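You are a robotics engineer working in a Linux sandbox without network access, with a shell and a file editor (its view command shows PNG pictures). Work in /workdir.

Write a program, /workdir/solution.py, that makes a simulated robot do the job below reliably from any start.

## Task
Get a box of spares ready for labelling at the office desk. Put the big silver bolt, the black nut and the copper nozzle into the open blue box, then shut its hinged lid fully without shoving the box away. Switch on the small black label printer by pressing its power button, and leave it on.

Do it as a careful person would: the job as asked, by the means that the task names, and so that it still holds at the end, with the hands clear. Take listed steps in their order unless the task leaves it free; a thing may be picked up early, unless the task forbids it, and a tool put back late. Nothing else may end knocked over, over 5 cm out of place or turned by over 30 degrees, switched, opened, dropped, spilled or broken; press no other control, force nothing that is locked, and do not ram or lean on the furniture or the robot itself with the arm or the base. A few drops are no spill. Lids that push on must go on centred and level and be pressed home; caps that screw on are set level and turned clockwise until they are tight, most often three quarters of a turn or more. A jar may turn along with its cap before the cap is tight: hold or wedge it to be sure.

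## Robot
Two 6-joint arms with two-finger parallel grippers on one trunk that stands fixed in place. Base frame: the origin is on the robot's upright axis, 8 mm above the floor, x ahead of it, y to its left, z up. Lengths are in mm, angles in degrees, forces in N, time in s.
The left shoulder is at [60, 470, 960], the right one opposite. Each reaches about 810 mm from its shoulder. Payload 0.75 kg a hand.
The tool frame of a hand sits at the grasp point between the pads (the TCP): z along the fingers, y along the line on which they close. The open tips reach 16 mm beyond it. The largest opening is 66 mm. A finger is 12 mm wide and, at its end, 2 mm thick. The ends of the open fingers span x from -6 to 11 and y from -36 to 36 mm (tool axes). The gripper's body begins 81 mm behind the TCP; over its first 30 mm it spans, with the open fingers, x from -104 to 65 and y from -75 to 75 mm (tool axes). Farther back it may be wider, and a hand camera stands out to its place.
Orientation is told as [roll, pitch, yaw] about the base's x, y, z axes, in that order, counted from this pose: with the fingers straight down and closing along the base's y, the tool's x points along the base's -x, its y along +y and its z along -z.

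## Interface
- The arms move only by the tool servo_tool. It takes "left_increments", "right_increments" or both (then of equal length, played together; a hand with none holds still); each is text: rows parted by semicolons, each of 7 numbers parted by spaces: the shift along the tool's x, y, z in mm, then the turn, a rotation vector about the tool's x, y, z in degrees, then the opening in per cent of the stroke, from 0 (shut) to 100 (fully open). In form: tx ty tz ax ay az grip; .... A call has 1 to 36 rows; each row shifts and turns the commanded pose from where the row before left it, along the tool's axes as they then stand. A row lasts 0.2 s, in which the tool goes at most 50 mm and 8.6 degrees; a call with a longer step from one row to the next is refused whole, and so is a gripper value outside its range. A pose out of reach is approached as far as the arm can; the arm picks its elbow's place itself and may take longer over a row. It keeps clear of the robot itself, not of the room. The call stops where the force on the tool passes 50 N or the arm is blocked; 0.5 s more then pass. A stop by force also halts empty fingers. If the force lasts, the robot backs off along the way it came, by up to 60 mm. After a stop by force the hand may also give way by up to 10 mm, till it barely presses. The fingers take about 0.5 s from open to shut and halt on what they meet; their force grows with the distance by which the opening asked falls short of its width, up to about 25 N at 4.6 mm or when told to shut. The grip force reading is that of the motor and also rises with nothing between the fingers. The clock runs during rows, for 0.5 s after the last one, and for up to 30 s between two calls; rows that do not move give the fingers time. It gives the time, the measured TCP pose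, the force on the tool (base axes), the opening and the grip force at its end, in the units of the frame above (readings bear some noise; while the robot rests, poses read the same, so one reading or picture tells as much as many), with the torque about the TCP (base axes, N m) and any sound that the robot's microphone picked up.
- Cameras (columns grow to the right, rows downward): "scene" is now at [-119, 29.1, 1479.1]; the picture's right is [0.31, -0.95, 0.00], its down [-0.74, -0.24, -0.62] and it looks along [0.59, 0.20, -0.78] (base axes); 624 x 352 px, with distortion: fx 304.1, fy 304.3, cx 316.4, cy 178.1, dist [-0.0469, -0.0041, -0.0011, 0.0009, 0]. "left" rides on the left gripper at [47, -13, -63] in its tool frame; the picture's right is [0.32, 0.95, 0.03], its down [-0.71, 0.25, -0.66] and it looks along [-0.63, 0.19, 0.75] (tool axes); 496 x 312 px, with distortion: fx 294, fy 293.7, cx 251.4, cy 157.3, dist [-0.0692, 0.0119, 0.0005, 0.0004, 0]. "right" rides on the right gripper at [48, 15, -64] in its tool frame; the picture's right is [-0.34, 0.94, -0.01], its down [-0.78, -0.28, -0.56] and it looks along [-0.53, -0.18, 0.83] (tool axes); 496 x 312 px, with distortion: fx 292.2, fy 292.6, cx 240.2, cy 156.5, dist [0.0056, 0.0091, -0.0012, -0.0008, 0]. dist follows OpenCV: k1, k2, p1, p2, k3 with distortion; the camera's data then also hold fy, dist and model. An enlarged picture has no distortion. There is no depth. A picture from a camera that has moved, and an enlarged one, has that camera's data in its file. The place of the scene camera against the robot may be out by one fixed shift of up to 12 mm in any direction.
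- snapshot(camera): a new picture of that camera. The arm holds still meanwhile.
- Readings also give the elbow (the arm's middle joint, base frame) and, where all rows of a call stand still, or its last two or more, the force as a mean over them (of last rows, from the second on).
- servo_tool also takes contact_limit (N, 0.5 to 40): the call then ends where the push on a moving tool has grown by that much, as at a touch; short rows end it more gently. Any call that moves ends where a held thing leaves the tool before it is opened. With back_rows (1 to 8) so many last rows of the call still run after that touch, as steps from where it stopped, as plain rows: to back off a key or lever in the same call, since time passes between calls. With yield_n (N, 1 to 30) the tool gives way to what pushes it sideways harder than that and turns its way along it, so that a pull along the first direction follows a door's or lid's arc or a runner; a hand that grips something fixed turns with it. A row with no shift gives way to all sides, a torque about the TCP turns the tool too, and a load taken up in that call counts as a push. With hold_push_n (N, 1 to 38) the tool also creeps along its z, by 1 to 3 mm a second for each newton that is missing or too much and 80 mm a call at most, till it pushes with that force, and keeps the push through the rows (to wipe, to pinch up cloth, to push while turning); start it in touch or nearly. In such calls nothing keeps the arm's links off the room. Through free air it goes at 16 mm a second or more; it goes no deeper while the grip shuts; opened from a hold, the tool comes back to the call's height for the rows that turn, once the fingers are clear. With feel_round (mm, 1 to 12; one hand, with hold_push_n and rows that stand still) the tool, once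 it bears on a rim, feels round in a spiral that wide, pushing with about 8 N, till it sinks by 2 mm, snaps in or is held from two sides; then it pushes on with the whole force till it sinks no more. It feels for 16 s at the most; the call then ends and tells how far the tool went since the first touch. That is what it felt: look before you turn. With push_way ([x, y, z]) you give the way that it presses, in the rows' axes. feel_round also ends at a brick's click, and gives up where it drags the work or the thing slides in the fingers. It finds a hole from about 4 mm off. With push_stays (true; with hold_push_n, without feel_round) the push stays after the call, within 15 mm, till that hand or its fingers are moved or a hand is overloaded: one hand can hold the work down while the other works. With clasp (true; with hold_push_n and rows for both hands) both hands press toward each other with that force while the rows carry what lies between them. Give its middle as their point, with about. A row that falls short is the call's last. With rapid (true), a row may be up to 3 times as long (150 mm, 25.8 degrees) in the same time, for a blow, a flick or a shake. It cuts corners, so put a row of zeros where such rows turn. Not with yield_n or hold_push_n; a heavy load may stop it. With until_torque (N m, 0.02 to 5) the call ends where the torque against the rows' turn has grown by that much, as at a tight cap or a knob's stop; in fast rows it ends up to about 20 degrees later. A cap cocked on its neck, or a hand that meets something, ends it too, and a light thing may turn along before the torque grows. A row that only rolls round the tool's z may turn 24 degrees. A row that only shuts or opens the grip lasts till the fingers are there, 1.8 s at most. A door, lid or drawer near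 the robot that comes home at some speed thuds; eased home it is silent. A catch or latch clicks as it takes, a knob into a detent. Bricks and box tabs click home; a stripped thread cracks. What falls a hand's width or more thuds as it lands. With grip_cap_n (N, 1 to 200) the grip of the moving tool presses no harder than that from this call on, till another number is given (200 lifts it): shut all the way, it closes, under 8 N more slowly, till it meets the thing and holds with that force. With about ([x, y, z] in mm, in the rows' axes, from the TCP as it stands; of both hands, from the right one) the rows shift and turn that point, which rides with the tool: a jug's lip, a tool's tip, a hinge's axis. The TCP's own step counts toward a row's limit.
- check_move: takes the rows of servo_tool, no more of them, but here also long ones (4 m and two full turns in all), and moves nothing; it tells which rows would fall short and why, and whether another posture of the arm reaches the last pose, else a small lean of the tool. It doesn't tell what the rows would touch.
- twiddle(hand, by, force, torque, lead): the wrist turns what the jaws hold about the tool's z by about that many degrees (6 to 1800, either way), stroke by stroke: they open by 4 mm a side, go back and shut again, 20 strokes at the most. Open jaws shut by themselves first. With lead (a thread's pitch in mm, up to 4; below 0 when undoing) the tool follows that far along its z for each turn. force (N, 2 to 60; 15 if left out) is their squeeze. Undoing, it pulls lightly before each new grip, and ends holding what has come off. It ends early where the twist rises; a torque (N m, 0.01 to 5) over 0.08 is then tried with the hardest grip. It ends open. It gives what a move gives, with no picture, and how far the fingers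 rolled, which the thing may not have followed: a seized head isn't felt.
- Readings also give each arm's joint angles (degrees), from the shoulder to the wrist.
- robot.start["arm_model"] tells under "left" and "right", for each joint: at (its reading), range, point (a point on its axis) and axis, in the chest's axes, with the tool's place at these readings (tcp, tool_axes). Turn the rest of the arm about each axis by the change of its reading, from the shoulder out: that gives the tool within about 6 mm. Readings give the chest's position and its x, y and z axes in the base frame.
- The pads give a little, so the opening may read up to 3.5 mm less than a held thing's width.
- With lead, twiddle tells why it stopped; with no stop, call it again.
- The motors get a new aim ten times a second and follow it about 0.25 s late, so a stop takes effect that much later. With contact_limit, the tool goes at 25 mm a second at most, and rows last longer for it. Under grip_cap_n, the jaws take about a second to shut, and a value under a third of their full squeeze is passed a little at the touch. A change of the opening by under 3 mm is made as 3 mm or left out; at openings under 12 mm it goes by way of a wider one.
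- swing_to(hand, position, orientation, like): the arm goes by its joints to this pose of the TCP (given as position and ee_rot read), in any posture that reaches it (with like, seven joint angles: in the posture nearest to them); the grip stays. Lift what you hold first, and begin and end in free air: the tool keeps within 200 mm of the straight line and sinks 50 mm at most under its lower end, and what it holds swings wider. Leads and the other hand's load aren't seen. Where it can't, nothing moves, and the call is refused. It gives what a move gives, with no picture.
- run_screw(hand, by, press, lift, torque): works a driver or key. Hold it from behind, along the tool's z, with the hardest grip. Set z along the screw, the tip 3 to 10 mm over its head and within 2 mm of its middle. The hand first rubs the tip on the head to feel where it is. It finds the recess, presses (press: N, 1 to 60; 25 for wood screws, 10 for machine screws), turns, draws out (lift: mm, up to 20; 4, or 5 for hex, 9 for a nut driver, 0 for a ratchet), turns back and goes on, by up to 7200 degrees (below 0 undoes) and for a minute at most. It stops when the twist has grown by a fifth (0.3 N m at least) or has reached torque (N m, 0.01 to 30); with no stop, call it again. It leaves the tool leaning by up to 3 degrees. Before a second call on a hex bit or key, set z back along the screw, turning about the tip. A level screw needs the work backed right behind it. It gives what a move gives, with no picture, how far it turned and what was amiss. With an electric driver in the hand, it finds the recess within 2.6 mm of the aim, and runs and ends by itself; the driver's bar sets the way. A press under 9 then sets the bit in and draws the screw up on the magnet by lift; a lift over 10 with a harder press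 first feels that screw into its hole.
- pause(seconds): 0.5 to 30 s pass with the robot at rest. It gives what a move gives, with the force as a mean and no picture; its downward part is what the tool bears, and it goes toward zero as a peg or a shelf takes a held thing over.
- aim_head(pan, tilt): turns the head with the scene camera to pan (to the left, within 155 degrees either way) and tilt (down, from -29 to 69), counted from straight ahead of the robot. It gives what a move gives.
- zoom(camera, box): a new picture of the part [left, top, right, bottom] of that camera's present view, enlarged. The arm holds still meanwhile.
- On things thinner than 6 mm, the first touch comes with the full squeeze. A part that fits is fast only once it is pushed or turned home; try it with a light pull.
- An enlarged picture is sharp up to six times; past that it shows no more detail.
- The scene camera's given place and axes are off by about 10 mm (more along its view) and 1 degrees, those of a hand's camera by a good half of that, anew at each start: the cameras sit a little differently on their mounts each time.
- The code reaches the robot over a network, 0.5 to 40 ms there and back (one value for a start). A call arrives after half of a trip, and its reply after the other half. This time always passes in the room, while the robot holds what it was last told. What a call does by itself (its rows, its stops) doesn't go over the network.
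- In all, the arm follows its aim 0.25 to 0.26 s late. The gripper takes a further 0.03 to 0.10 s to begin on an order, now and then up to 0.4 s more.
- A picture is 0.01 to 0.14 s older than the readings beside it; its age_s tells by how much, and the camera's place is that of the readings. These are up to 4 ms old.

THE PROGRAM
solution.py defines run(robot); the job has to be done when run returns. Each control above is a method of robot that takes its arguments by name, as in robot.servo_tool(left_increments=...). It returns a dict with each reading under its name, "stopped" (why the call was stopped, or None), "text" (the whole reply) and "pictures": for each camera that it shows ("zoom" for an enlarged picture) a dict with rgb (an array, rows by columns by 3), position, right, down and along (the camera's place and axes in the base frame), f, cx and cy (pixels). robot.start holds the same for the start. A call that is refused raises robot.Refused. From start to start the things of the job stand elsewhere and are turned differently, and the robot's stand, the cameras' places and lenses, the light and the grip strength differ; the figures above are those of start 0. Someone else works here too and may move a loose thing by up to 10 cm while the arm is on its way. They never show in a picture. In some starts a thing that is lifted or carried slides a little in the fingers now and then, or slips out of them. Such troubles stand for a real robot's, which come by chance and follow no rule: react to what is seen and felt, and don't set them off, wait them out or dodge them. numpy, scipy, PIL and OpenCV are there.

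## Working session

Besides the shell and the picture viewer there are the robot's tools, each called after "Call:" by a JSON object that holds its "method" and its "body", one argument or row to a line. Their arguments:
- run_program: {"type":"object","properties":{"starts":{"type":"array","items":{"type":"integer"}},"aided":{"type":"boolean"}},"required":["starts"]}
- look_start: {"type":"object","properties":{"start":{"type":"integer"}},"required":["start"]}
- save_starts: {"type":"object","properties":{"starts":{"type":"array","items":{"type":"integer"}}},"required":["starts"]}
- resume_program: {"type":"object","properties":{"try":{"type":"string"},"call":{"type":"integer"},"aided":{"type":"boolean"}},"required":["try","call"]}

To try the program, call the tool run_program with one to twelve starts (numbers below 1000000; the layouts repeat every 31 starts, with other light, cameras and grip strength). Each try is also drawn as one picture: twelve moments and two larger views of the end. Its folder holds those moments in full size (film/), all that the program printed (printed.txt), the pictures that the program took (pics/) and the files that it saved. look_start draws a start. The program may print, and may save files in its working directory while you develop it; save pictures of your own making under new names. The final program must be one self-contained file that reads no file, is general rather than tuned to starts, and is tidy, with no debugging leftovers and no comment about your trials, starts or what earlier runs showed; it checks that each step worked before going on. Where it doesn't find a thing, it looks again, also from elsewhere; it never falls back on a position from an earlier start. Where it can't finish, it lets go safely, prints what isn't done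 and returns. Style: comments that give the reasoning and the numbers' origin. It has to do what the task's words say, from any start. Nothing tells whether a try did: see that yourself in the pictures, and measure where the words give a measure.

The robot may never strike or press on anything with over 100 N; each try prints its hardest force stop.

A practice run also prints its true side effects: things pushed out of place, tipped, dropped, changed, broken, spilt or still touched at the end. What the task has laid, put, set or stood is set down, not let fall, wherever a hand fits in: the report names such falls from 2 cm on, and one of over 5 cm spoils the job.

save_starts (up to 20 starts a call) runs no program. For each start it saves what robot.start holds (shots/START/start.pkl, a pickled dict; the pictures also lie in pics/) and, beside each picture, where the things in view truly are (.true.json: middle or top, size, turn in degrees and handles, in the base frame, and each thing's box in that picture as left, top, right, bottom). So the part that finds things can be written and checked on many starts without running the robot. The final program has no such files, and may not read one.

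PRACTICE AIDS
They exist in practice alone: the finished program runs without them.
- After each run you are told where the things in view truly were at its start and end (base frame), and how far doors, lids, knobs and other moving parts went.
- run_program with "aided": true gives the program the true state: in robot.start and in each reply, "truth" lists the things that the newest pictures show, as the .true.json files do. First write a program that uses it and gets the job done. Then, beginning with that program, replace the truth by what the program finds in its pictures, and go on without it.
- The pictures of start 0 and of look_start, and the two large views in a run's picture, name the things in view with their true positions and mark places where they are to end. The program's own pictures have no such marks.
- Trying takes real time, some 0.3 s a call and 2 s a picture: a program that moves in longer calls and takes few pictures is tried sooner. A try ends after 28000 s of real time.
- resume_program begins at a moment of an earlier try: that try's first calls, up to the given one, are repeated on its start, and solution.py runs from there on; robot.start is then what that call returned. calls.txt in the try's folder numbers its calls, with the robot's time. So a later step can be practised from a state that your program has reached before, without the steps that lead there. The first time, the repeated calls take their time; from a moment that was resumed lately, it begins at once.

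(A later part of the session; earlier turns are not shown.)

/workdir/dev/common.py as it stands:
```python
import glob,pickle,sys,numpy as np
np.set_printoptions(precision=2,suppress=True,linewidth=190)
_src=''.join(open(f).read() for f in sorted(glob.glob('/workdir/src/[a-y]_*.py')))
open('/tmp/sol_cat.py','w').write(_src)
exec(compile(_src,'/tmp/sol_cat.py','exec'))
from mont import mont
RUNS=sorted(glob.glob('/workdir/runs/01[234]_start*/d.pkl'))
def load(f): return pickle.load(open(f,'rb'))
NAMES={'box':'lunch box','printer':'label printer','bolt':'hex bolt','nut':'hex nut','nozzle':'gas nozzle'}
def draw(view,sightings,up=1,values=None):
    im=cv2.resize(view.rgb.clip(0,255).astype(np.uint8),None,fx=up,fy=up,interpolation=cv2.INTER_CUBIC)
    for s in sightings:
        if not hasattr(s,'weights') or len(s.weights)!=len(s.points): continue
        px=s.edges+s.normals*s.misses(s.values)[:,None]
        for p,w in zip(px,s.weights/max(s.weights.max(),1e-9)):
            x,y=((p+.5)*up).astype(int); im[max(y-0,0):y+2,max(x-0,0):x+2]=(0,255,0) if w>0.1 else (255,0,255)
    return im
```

```bash
cd /workdir/dev && awk '$1>=112 && $1<=235' ../runs/022_start12/log.txt | cut -c1-170
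```

```text
116   193     + box  R v0.90 m0.95 w0.92 d0.40 c0.68 z0.7 [ 584 -224  756  102] lid 104.7/104.7 s1.001 tied err [-6.1 -3.6 -0. ]
116   193     + bolt  R v1.00 m0.83 w0.49 d0.40 c0.54 z0.5 [ 608 -256  759 -120]  s0.927 tied err [-6.6 -2.7 -0.5]
116   193     + nut up R v1.00 m0.91 w0.85 d0.86 c0.29 z1.1 [ 588 -183  760  -30]  s0.986 tied err [-5.6 -3.7 -0.2]
116   193 pack nozzle
116   193     plan right c1+9 tilt 0/0 up [ 568. -227.    4.  -15.    0.]
116   193 inspect right nozzle 
118   198     + nozzle up R v1.00 m0.88 w0.80 d0.83 c0.75 z0.9 [ 340 -256  756  303]  s0.970 tied err [-4.1 -2.8 -0.1]
118   198     plan right c-0+9 tilt 0/0 up [ 568. -227.    4.  -25.    0.]
118   198 pick nozzle
123   204 last_look  nozzle
123   204     + nozzle up R v1.00 m0.83 w0.72 d0.62 c0.82 z0.8 [ 340 -256  756  320]  s0.971 tied err [-4.1 -2.5  0.2]
124   207     reach True [ 341.6 -257.4  793.3] off [-0.3 -0.8  0. ] F [1.8 2.4 5.1]
125   208     grip right 19.0
126   210 put nozzle
132   218     misfit right 0.005
132   218     misfit scene 0.000
136   223     reach True [ 570.9 -227.4  797.7] off [ 7.1  1.9 18.2] F [ 0.5 -2.9 25. ]
137   225   SETBACK in put something is in the way of the nozzle
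137   225 put nozzle
143   228     misfit right 0.003
143   228     misfit scene 0.000
147   234     reach True [ 570.9 -227.4  798.1] off [ 7.1  1.5 14.9] F [14.1  3.4 25. ]
148   235   SETBACK in put something is in the way of the nozzle
148   235 put nozzle
152   237     misfit right 0.004
152   237     misfit scene 0.000
156   242     reach True [ 570.9 -227.4  798.1] off [ 4.9  1.9 14.3] F [-2.  -4.9 22.1]
157   244   SETBACK in put something is in the way of the nozzle
157   244 take_back nozzle
165   257     reach True [ 341.6 -257.4  794.3] off [0.1 0.3 1.5] F [ 8.1  6.3 19.7]
167   261   SETBACK in pack the nozzle is not in the box yet
167   261 pack nozzle
168   261     ? nozzle S v0.57 m0.94 w0.83 d0.40 c0.54 z0.1 [ 341.3 -256.7   -2.9] |
169   261     ? nozzle S v0.57 m0.96 w0.84 d0.40 c0.55 z0.3 [ 340.9 -256.7   -7.6] |
169   261     + nozzle up S v0.57 m0.96 w0.84 d0.40 c0.55 z0.3 [ 341 -257  756   -8]  s0.971 new err [-5.1 -2.7  0.3]
169   261     plan right c-0+9 tilt 0/0 up [ 569. -227.    4.   25.    0.]
169   261 inspect right nozzle 
175   271     + nozzle up R v1.00 m0.89 w0.83 d0.84 c0.76 z0.4 [ 341 -257  756  -10]  s0.971 tied err [-4.8 -2.7  0.4]
175   271     plan right c-0+9 tilt 0/0 up [ 569. -227.    4.   25.    0.]
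175   271 pick nozzle
181   277 last_look  nozzle
181   277     + nozzle up R v1.00 m0.87 w0.76 d0.72 c0.82 z0.3 [ 341 -256  756  -14]  s0.971 tied err [-4.8 -2.4  0.5]
185   282     reach True [ 342.8 -258.3  793.6] off [ 1.5  0.1 -2.7] F [-4.8 -2.8  3.9]
186   283     grip right 19.0
187   286 put nozzle
193   294     misfit right 0.008
193   294     misfit scene 0.000
197   299     reach True [ 571.1 -227.5  798.2] off [-2.5 -0.   7.2] F [-22.3 -11.    0.7]
197   299    TRUTH gas nozzle [570.0, -224.0, 802.0] -> [574.0, -225.0, 789.0] yaw -177.0 tilt 0 
199   302 check_tray right nozzle
199   302 inspect right box 
205   308     - box R v0.25 m0.99 w0.93 d0.40 c0.46 z0.5
205   308     ? box R v0.25 m0.99 w0.93 d0.40 c0.46 z0.6 [ 584.9 -222.4  101.9] | R v0.34 m0.34 w0.12 d0.40 c0.54 z1.3 [ 448.6 -272.1  283.5] |
210   314     + box  R v0.71 m0.88 w0.83 d0.40 c0.68 z0.6 [ 584 -224  756  102] lid 104.7/104.8 s1.002 tied err [-5.8 -3.6  0.5]
210   314     + bolt  R v0.96 m0.65 w0.61 d0.40 c0.27 z0.3 [ 608 -255  760 -118]  s0.930 tied err [-6.5 -1.7 -0.2]
210   314     - nut R v1.00 m0.86 w0.79 d0.76 c-0.19 z0.1
210   314     ? nut R v1.00 m0.87 w0.81 d0.79 c-0.19 z0.2 [ 589.6 -183.1   29.8] |
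210   314     + nozzle up R v1.00 m0.78 w0.65 d0.40 c0.22 z1.9 [ 569 -228  760 -100]  s0.972 tied err [-4.8 -3.3  0.1]
210   314 shut_lid
210   314 swing_lid
210   314 inspect right box 
215   322     + box  R v0.97 m0.98 w0.96 d0.40 c0.78 z0.3 [ 584 -224  756  102] lid 104.7/104.8 s1.002 tied err [-5.9 -3.6  0.3]
221   327     misfit right 0.001
221   327     misfit scene 0.000
221   327    TRUTH lunch box lid [480.0, -243.0, 867.0] -> [592.0, -219.0, 827.0] yaw None tilt None 2.6
222   333 inspect right box 
227   336     + box  R v1.00 m0.96 w0.87 d0.40 c0.90 z0.4 [ 582 -224  756  102] lid 2.8/2.8 s1.002 tied err [-7.5 -3.9  0.3]
228   338     grip right 0.0
234   345     misfit right 0.002
234   345     misfit scene 0.001
235   347       at [-3.9 -2.1 16.9] F [-23.3  -8.6  -1. ]
```

```bash
cd /workdir/dev && awk '$1>=235 && $1<=330' ../runs/022_start12/log.txt | cut -c1-150; python st.py 12 230 250 right | cut -c1-170; echo; grep -A22 "swing_lid" ../runs/022_start14/log.txt | tail -14| cut -c1-150
```

```text
235   347       at [-3.9 -2.1 16.9] F [-23.3  -8.6  -1. ]
236   347       at [-3.2 -1.7 17.7] F [-7.6 -2.7  2.9]
237   348       at [-3.2 -1.7 17.7] F [-6.3 -2.4  2.7]
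238   349       at [-3.1 -2.  17.7] F [-8.  -3.7  1.1]
238   349     reach True [ 633.3 -216.8  854.7] off [-3.1 -2.   9.7] F [-8.  -3.7  1.1]
239   350       at [-3.  -2.5 16.7] F [-12.8  -6.5   1.9]
240   350       at [-3.3  1.3 11.9] F [-21.3 -10.1   0.3]
241   351       at [-2.6  1.2  8.4] F [-22.1  -8.3   0.3]
242   352       at [-0.2  0.2  5.7] F [-20.6  -8.6   1.1]
243   353       at [-0.1  0.2  4.2] F [-21.9  -8.3   2.5]
243   353    TRUTH lunch box lid [592.0, -219.0, 827.0] -> [592.0, -219.0, 827.0] yaw None tilt None 2.5
244   353       at [2.  1.2 5.2] F [-14.6  -5.3   5.4]
245   354       at [4. 1. 5.] F [4.4 2.7 7.5]
245   354    TRUTH lunch box lid [592.0, -219.0, 827.0] -> [592.0, -219.0, 826.0] yaw None tilt None 2.2
246   355       at [4.5 1.3 4. ] F [16.2  7.5 10.2]
247   356       at [4.3 1.3 4.4] F [20.2  8.2  9.6]
248   356       at [3.3 1.  4.2] F [17.9  8.6 10.8]
249   357       at [3.1 1.  4.1] F [21.6  8.8 12.7]
250   358       at [1.9 0.5 4. ] F [21.3  9.6 13.1]
250   358    TRUTH lunch box lid [590.0, -220.0, 826.0] -> [590.0, -220.0, 826.0] yaw None tilt None 2.1
251   359       at [1.9 0.6 4.1] F [20.8  9.1 14.3]
252   360       at [1.6 0.5 3.5] F [19.7  8.2 15.1]
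252   360    TRUTH lunch box lid [590.0, -220.0, 826.0] -> [590.0, -220.0, 826.0] yaw None tilt None 2.0
253   360       at [1.5 0.5 2.7] F [18.   6.7 18.2]
253   360    TRUTH lunch box lid [590.0, -220.0, 826.0] -> [590.0, -220.0, 826.0] yaw None tilt None 1.9
254   361       at [1.4 1.1 3.4] F [16.2  5.2 19.3]
254   361    TRUTH lunch box lid [590.0, -220.0, 826.0] -> [590.0, -220.0, 826.0] yaw None tilt None 1.8
255   362       at [1.5 0.6 2.8] F [12.   3.9 19.7]
255   362    TRUTH hex bolt [614.0, -253.0, 774.0] -> [611.0, -254.0, 774.0] yaw 59.0 tilt 0 
255   362    TRUTH lunch box [588.0, -220.0, 778.0] -> [586.0, -221.0, 778.0] yaw 102.0 tilt 0 
255   362    TRUTH hex nut [593.0, -180.0, 767.0] -> [590.0, -180.0, 767.0] yaw 62.0 tilt 0 
255   362    TRUTH gas nozzle [572.0, -225.0, 789.0] -> [570.0, -226.0, 789.0] yaw -177.0 tilt 0 
255   362    TRUTH lunch box lid [590.0, -220.0, 826.0] -> [587.0, -221.0, 827.0] yaw None tilt None 2.6
256   364       at [-14.7  -4.8  52. ] F [-2.1 -2.7 -7.8]
256   364     pressed False
256   364 inspect right box 
262   371     + box  R v0.92 m0.98 w0.93 d0.40 c0.79 z0.9 [ 580 -225  756  102] lid 2.8/2.8 s1.002 tied err [-5.6 -3.5  0.3]
262   371   SETBACK in shut_lid the lid is not latched
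262   371 shut_lid
263   373     grip right 0.0
269   377     misfit right 0.000
269   377     misfit scene 0.000
270   379       at [-4.8 -1.3 16.6] F [-22.7  -7.5   0.3]
271   380       at [-4.4 -1.2 17.3] F [-21.7  -7.1   0.3]
272   380       at [-4.4 -1.2 17.3] F [-23.1  -7.7  -0.1]
273   381       at [-4.4 -1.2 17.3] F [-22.9  -7.5  -0.2]
273   381     reach True [ 627.4 -216.6  853.1] off [-4.4 -1.2  9.3] F [-22.9  -7.5  -0.2]
274   382       at [-4.2 -1.1 16.4] F [-12.   -3.8   3.6]
275   382       at [-3.1 -1.9 11.4] F [-21.9  -6.8   0.3]
276   383       at [ 0.  -0.6  9.1] F [-23.   -7.8   0.2]
277   384       at [-1.3  2.   5.6] F [-21.   -8.5   1.8]
278   385       at [-0.4  1.9  3.9] F [-22.   -6.5   3.5]
278   385    TRUTH lunch box lid [587.0, -221.0, 827.0] -> [587.0, -221.0, 827.0] yaw None tilt None 2.5
279   386       at [1.7 0.7 3.6] F [-13.2  -3.6   4.7]
280   386       at [3.5 1.3 4.5] F [1.8 1.5 7. ]
280   386    TRUTH lunch box lid [587.0, -221.0, 827.0] -> [588.0, -221.0, 826.0] yaw None tilt None 2.2
281   387       at [4.1 1.1 2.5] F [16.5  6.  10.3]
282   388       at [4.2 1.2 3.1] F [18.2  9.4  9.8]
283   389       at [4.  1.2 3.4] F [21.4  8.7 10.6]
284   389       at [2.7 0.7 2.8] F [21.3  8.9 12. ]
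285   390       at [2.4 0.6 2.8] F [21.3  8.  13.3]
285   390    TRUTH lunch box lid [586.0, -221.0, 826.0] -> [586.0, -221.0, 826.0] yaw None tilt None 2.1
286   391       at [2.2 0.4 2.7] F [20.3  8.2 14.7]
287   392       at [1.9 1.  2.8] F [18.1  4.1 16.1]
287   392    TRUTH lunch box lid [586.0, -221.0, 826.0] -> [586.0, -221.0, 826.0] yaw None tilt None 2.0
288   392       at [1.9 1.1 2.4] F [20.5  6.7 17.6]
289   393       at [1.9 0.9 2.8] F [20.   4.8 19.1]
289   393    TRUTH lunch box lid [586.0, -221.0, 826.0] -> [586.0, -221.0, 826.0] yaw None tilt None 1.9
290   394       at [1.6 1.  1.9] F [21.4  5.7 19.7]
290   394    TRUTH hex bolt [610.0, -255.0, 774.0] -> [605.0, -255.0, 774.0] yaw 60.0 tilt 0 
290   394    TRUTH lunch box [584.0, -222.0, 778.0] -> [579.0, -223.0, 778.0] yaw 102.0 tilt 0 
290   394    TRUTH hex nut [589.0, -181.0, 767.0] -> [584.0, -182.0, 767.0] yaw 63.0 tilt 0 
290   394    TRUTH gas nozzle [569.0, -227.0, 789.0] -> [564.0, -228.0, 789.0] yaw -176.0 tilt 0 
290   394    TRUTH lunch box lid [586.0, -221.0, 826.0] -> [581.0, -222.0, 827.0] yaw None tilt None 2.6
291   396       at [-15.3  -3.8  51.5] F [-2.8 -1.6 -7.3]
291   396     pressed False
291   396 inspect right box 
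297   401     + box  R v0.90 m0.98 w0.92 d0.40 c0.76 z0.9 [ 574 -226  756  102] lid 2.8/2.8 s1.002 tied err [-5.4 -3.3  0.4]
297   401   SETBACK in shut_lid the lid is not latched
297   401 shut_lid
298   403     grip right 0.0
304   407     misfit right 0.000
304   407     misfit scene 0.001
305   409       at [-4.2 -2.1 17.7] F [-23.7  -9.6  -2.1]
306   410       at [-4.1 -1.7 17.3] F [-24.4 -10.2  -1.2]
307   410       at [-4.1 -1.7 17.3] F [-18.4  -7.4  -0.9]
308   411       at [-4.1 -1.7 17.3] F [-18.8  -7.8   0. ]
308   411     reach True [ 620.9 -216.6  853.2] off [-4.1 -1.7  9.3] F [-18.8  -7.8   0. ]
309   412       at [-4.1 -1.7 17.3] F [-13.2  -6.2   2.9]
310   412       at [-2.8 -1.1 10.4] F [-23.4 -10.   -0.6]
311   413       at [-0.8 -0.2  8.3] F [-23.1  -9.4   1.3]
312   414       at [-0.3  0.1  5.4] F [-22.9  -9.4   0.5]
313   415       at [0.8 0.6 5.3] F [-13.5  -6.    2. ]
314   416       at [1.8 1.1 4.7] F [-3.4  1.   4.2]
314   416    TRUTH lunch box lid [581.0, -222.0, 827.0] -> [581.0, -222.0, 827.0] yaw None tilt None 2.4
315   416       at [3.  1.7 4.3] F [9.  5.5 8.4]
315   416    TRUTH lunch box lid [581.0, -222.0, 827.0] -> [581.0, -222.0, 826.0] yaw None tilt None 2.2
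316   417       at [3.6 0.9 2.8] F [18.1  9.6 10.5]
317   418       at [3.4 0.9 2.8] F [19.   9.9 11. ]
318   418       at [2.9 0.8 2.6] F [20.7 10.4 11.7]
319   419       at [2.8 0.8 2.6] F [23.5  8.5 12.6]
320   420       at [2.1 0.8 2.4] F [22.4  7.7 14.6]
320   420    TRUTH lunch box lid [581.0, -222.0, 826.0] -> [581.0, -222.0, 826.0] yaw None tilt None 2.1
321   421       at [2.3 1.  3. ] F [19.1  7.3 16.2]
322   422       at [2.1 1.  2.6] F [21.3  7.7 16.6]
322   422    TRUTH lunch box lid [581.0, -222.0, 826.0] -> [580.0, -222.0, 826.0] yaw None tilt None 2.0
323   422       at [1.8 0.9 2.2] F [19.4  7.3 18.5]
323   422    TRUTH lunch box lid [580.0, -222.0, 826.0] -> [580.0, -222.0, 826.0] yaw None tilt None 1.9
324   423       at [1.7 1.5 2.2] F [16.6  5.7 19.4]
325   424       at [1.7 1.  2.1] F [20.   7.8 21.2]
325   424    TRUTH hex bolt [605.0, -255.0, 774.0] -> [600.0, -256.0, 774.0] yaw 60.0 tilt 0 
325   424    TRUTH lunch box [579.0, -223.0, 778.0] -> [574.0, -224.0, 778.0] yaw 103.0 tilt 0 
325   424    TRUTH hex nut [583.0, -182.0, 767.0] -> [578.0, -183.0, 767.0] yaw 63.0 tilt 0 
325   424    TRUTH gas nozzle [563.0, -228.0, 789.0] -> [559.0, -229.0, 789.0] yaw -176.0 tilt 0 
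325   424    TRUTH lunch box lid [580.0, -222.0, 826.0] -> [576.0, -223.0, 827.0] yaw None tilt None 2.6
326   426       at [-15.   -2.4  47.6] F [-23.3 -10.3  -2.4]
326   426     pressed False
326   426 inspect right box 
230 servo 343.2 1 [ 1. -4.  0.  0.  1. -0.] q [24.6 40.5 65.9 -0.3 45.2 40.3] p [627.1, -212.1, 888.7] F [-22.5, -9.2, -1.7] w 0.0 
231 servo 343.9 1 [-4. -5.  0.  0. -0.  1.] q [23.9 40.6 65.7 -0.3 45.6 40.1] p [629.5, -218.1, 888.9] F [-22.3, -9.2, -2.3] w 0.0 
232 servo 344.7 1 [-0. -0.  0. -0.  0.  0.] q [23.8 40.6 65.7  0.  45.6 39.8] p [629.7, -218.9, 888.9] F [-14.0, -6.1, 0.5] w 0.0 
235 servo 346.6 6 [ 4. -5. 19.  0. -0.  1.] q [23.7 42.9 65.5 -0.2 43.4 41.1] p [634.7, -218.8, 868.7] F [-23.3, -8.6, -1.0] w 0.0 
236 servo 347.3 1 [ 0.  0. -0. -0.  0. -1.] q [23.7 42.9 65.4 -0.2 43.3 40. ] p [635.0, -218.6, 869.0] F [-7.6, -2.7, 2.9] w 0.0 
237 servo 348.1 1 [ 0.  0. -0. -0.  0.  0.] q [23.7 42.9 65.4 -0.2 43.3 40. ] p [635.2, -218.5, 869.1] F [-6.3, -2.4, 2.7] w 0.0 
238 servo 348.8 1 [ 0.  0. -0. -0.  0.  0.] q [23.7 42.9 65.4 -0.3 43.3 40.6] p [635.3, -218.7, 869.2] F [-8.0, -3.7, 1.1] w 0.0 
239 servo 349.6 1 [ 1. -1.  3.  0. -0. -0.] q [23.7 43.  65.4 -0.5 43.3 40.5] p [635.3, -219.4, 868.0] F [-12.8, -6.5, 1.9] w 0.0 
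240 servo 350.3 1 [ 2.  4.  4. -0.  0. -0.] q [24.  43.7 65.  -0.4 43.1 40.5] p [635.1, -215.2, 863.4] F [-21.3, -10.1, 0.3] w 0.0 
241 servo 351.1 1 [-3. -4.  3.  0. -0.  0.] q [23.9 44.2 64.7 -0.1 43.1 39.9] p [635.9, -215.4, 860.2] F [-22.1, -8.3, 0.3] w 0.0 
242 servo 351.8 1 [-1. -1.  3.  0. -0.  0.] q [23.7 44.8 64.1  0.  43.1 39.7] p [638.1, -216.2, 857.2] F [-20.6, -8.6, 1.1] w 0.0 
243 servo 352.6 1 [ 0. -1.  3.  0. -0.  0.] q [23.7 45.  64.   0.  43.1 39.9] p [638.5, -215.6, 856.6] F [-21.9, -8.3, 2.5] w 0.0 
244 servo 353.3 1 [ 1. -1.  3.  0. -0.  0.] q [23.7 45.1 63.8  0.  42.6 39.9] p [640.1, -215.4, 856.5] F [-14.6, -5.3, 5.4] w 0.0 
245 servo 354.1 1 [ 2. -2.  2.  0. -0.  0.] q [23.6 45.2 63.8  0.  42.  39.9] p [641.8, -215.4, 856.7] F [4.4, 2.7, 7.5] w 0.0 
246 servo 354.8 1 [ 3. -2.  2.  0.  0.  0.] q [23.6 45.1 64.4  0.  40.9 39.9] p [642.6, -215.1, 855.4] F [16.2, 7.5, 10.2] w 0.0 
247 servo 355.6 1 [ 3. -2.  2.  0.  0.  0.] q [23.6 44.7 65.3  0.  39.8 40.1] p [642.3, -215.3, 855.6] F [20.2, 8.2, 9.6] w 0.0 
248 servo 356.5 1 [ 3. -2.  2.  0.  0.  0.] q [23.6 44.2 66.5  0.  38.5 40.1] p [641.6, -215.9, 855.7] F [17.9, 8.6, 10.8] w 0.0 
249 servo 357.3 1 [ 3. -2.  2.  0.  0.  0.] q [23.6 44.  67.   0.  37.9 40.2] p [641.5, -216.0, 855.6] F [21.6, 8.8, 12.7] w 0.0 
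250 servo 358.0 1 [ 2. -2.  2.  0.  0.  0.] q [23.6 43.6 67.9  0.  37.1 40.2] p [640.3, -216.4, 855.6] F [21.3, 9.6, 13.1] w 0.0 

131   203     misfit left 0.000
131   203     misfit scene 0.000
132   204       at [2.1 0.1 8.4] F [-19.8  10.9   2.4]
133   205       at [-0.4  0.1  7. ] F [ 21.9 -12.8  -4.2]
133   205     reach True [579.8 146.4 842.8] off [-0.4  0.1 -1. ] F [ 21.9 -12.8  -4.2]
133   205    TRUTH lunch box lid [570.0, 199.0, 815.0] -> [570.0, 199.0, 815.0] yaw None tilt None 2.5
134   206       at [-0.8 -1.8  5.8] F [-11.8   8.1   6.3]
134   206    TRUTH lunch box lid [570.0, 199.0, 815.0] -> [570.0, 198.0, 815.0] yaw None tilt None 2.4
135   206       at [ 0.1 -1.5  6. ] F [-6.4  3.1  8.3]
135   206    TRUTH lunch box lid [570.0, 198.0, 815.0] -> [571.0, 198.0, 815.0] yaw None tilt None 2.1
136   207       at [ 1.3 -2.1  4.7] F [ 13.4 -10.3  12.2]
137   208       at [ 1.5 -1.6  4.8] F [ 2.  -1.8 11.5]
138   209       at [ 1.3 -1.5  4.7] F [ 14.7 -10.5  14.1]
139   209       at [ 1.1 -1.5  4.6] F [ 15.4 -11.3  14.2]
```

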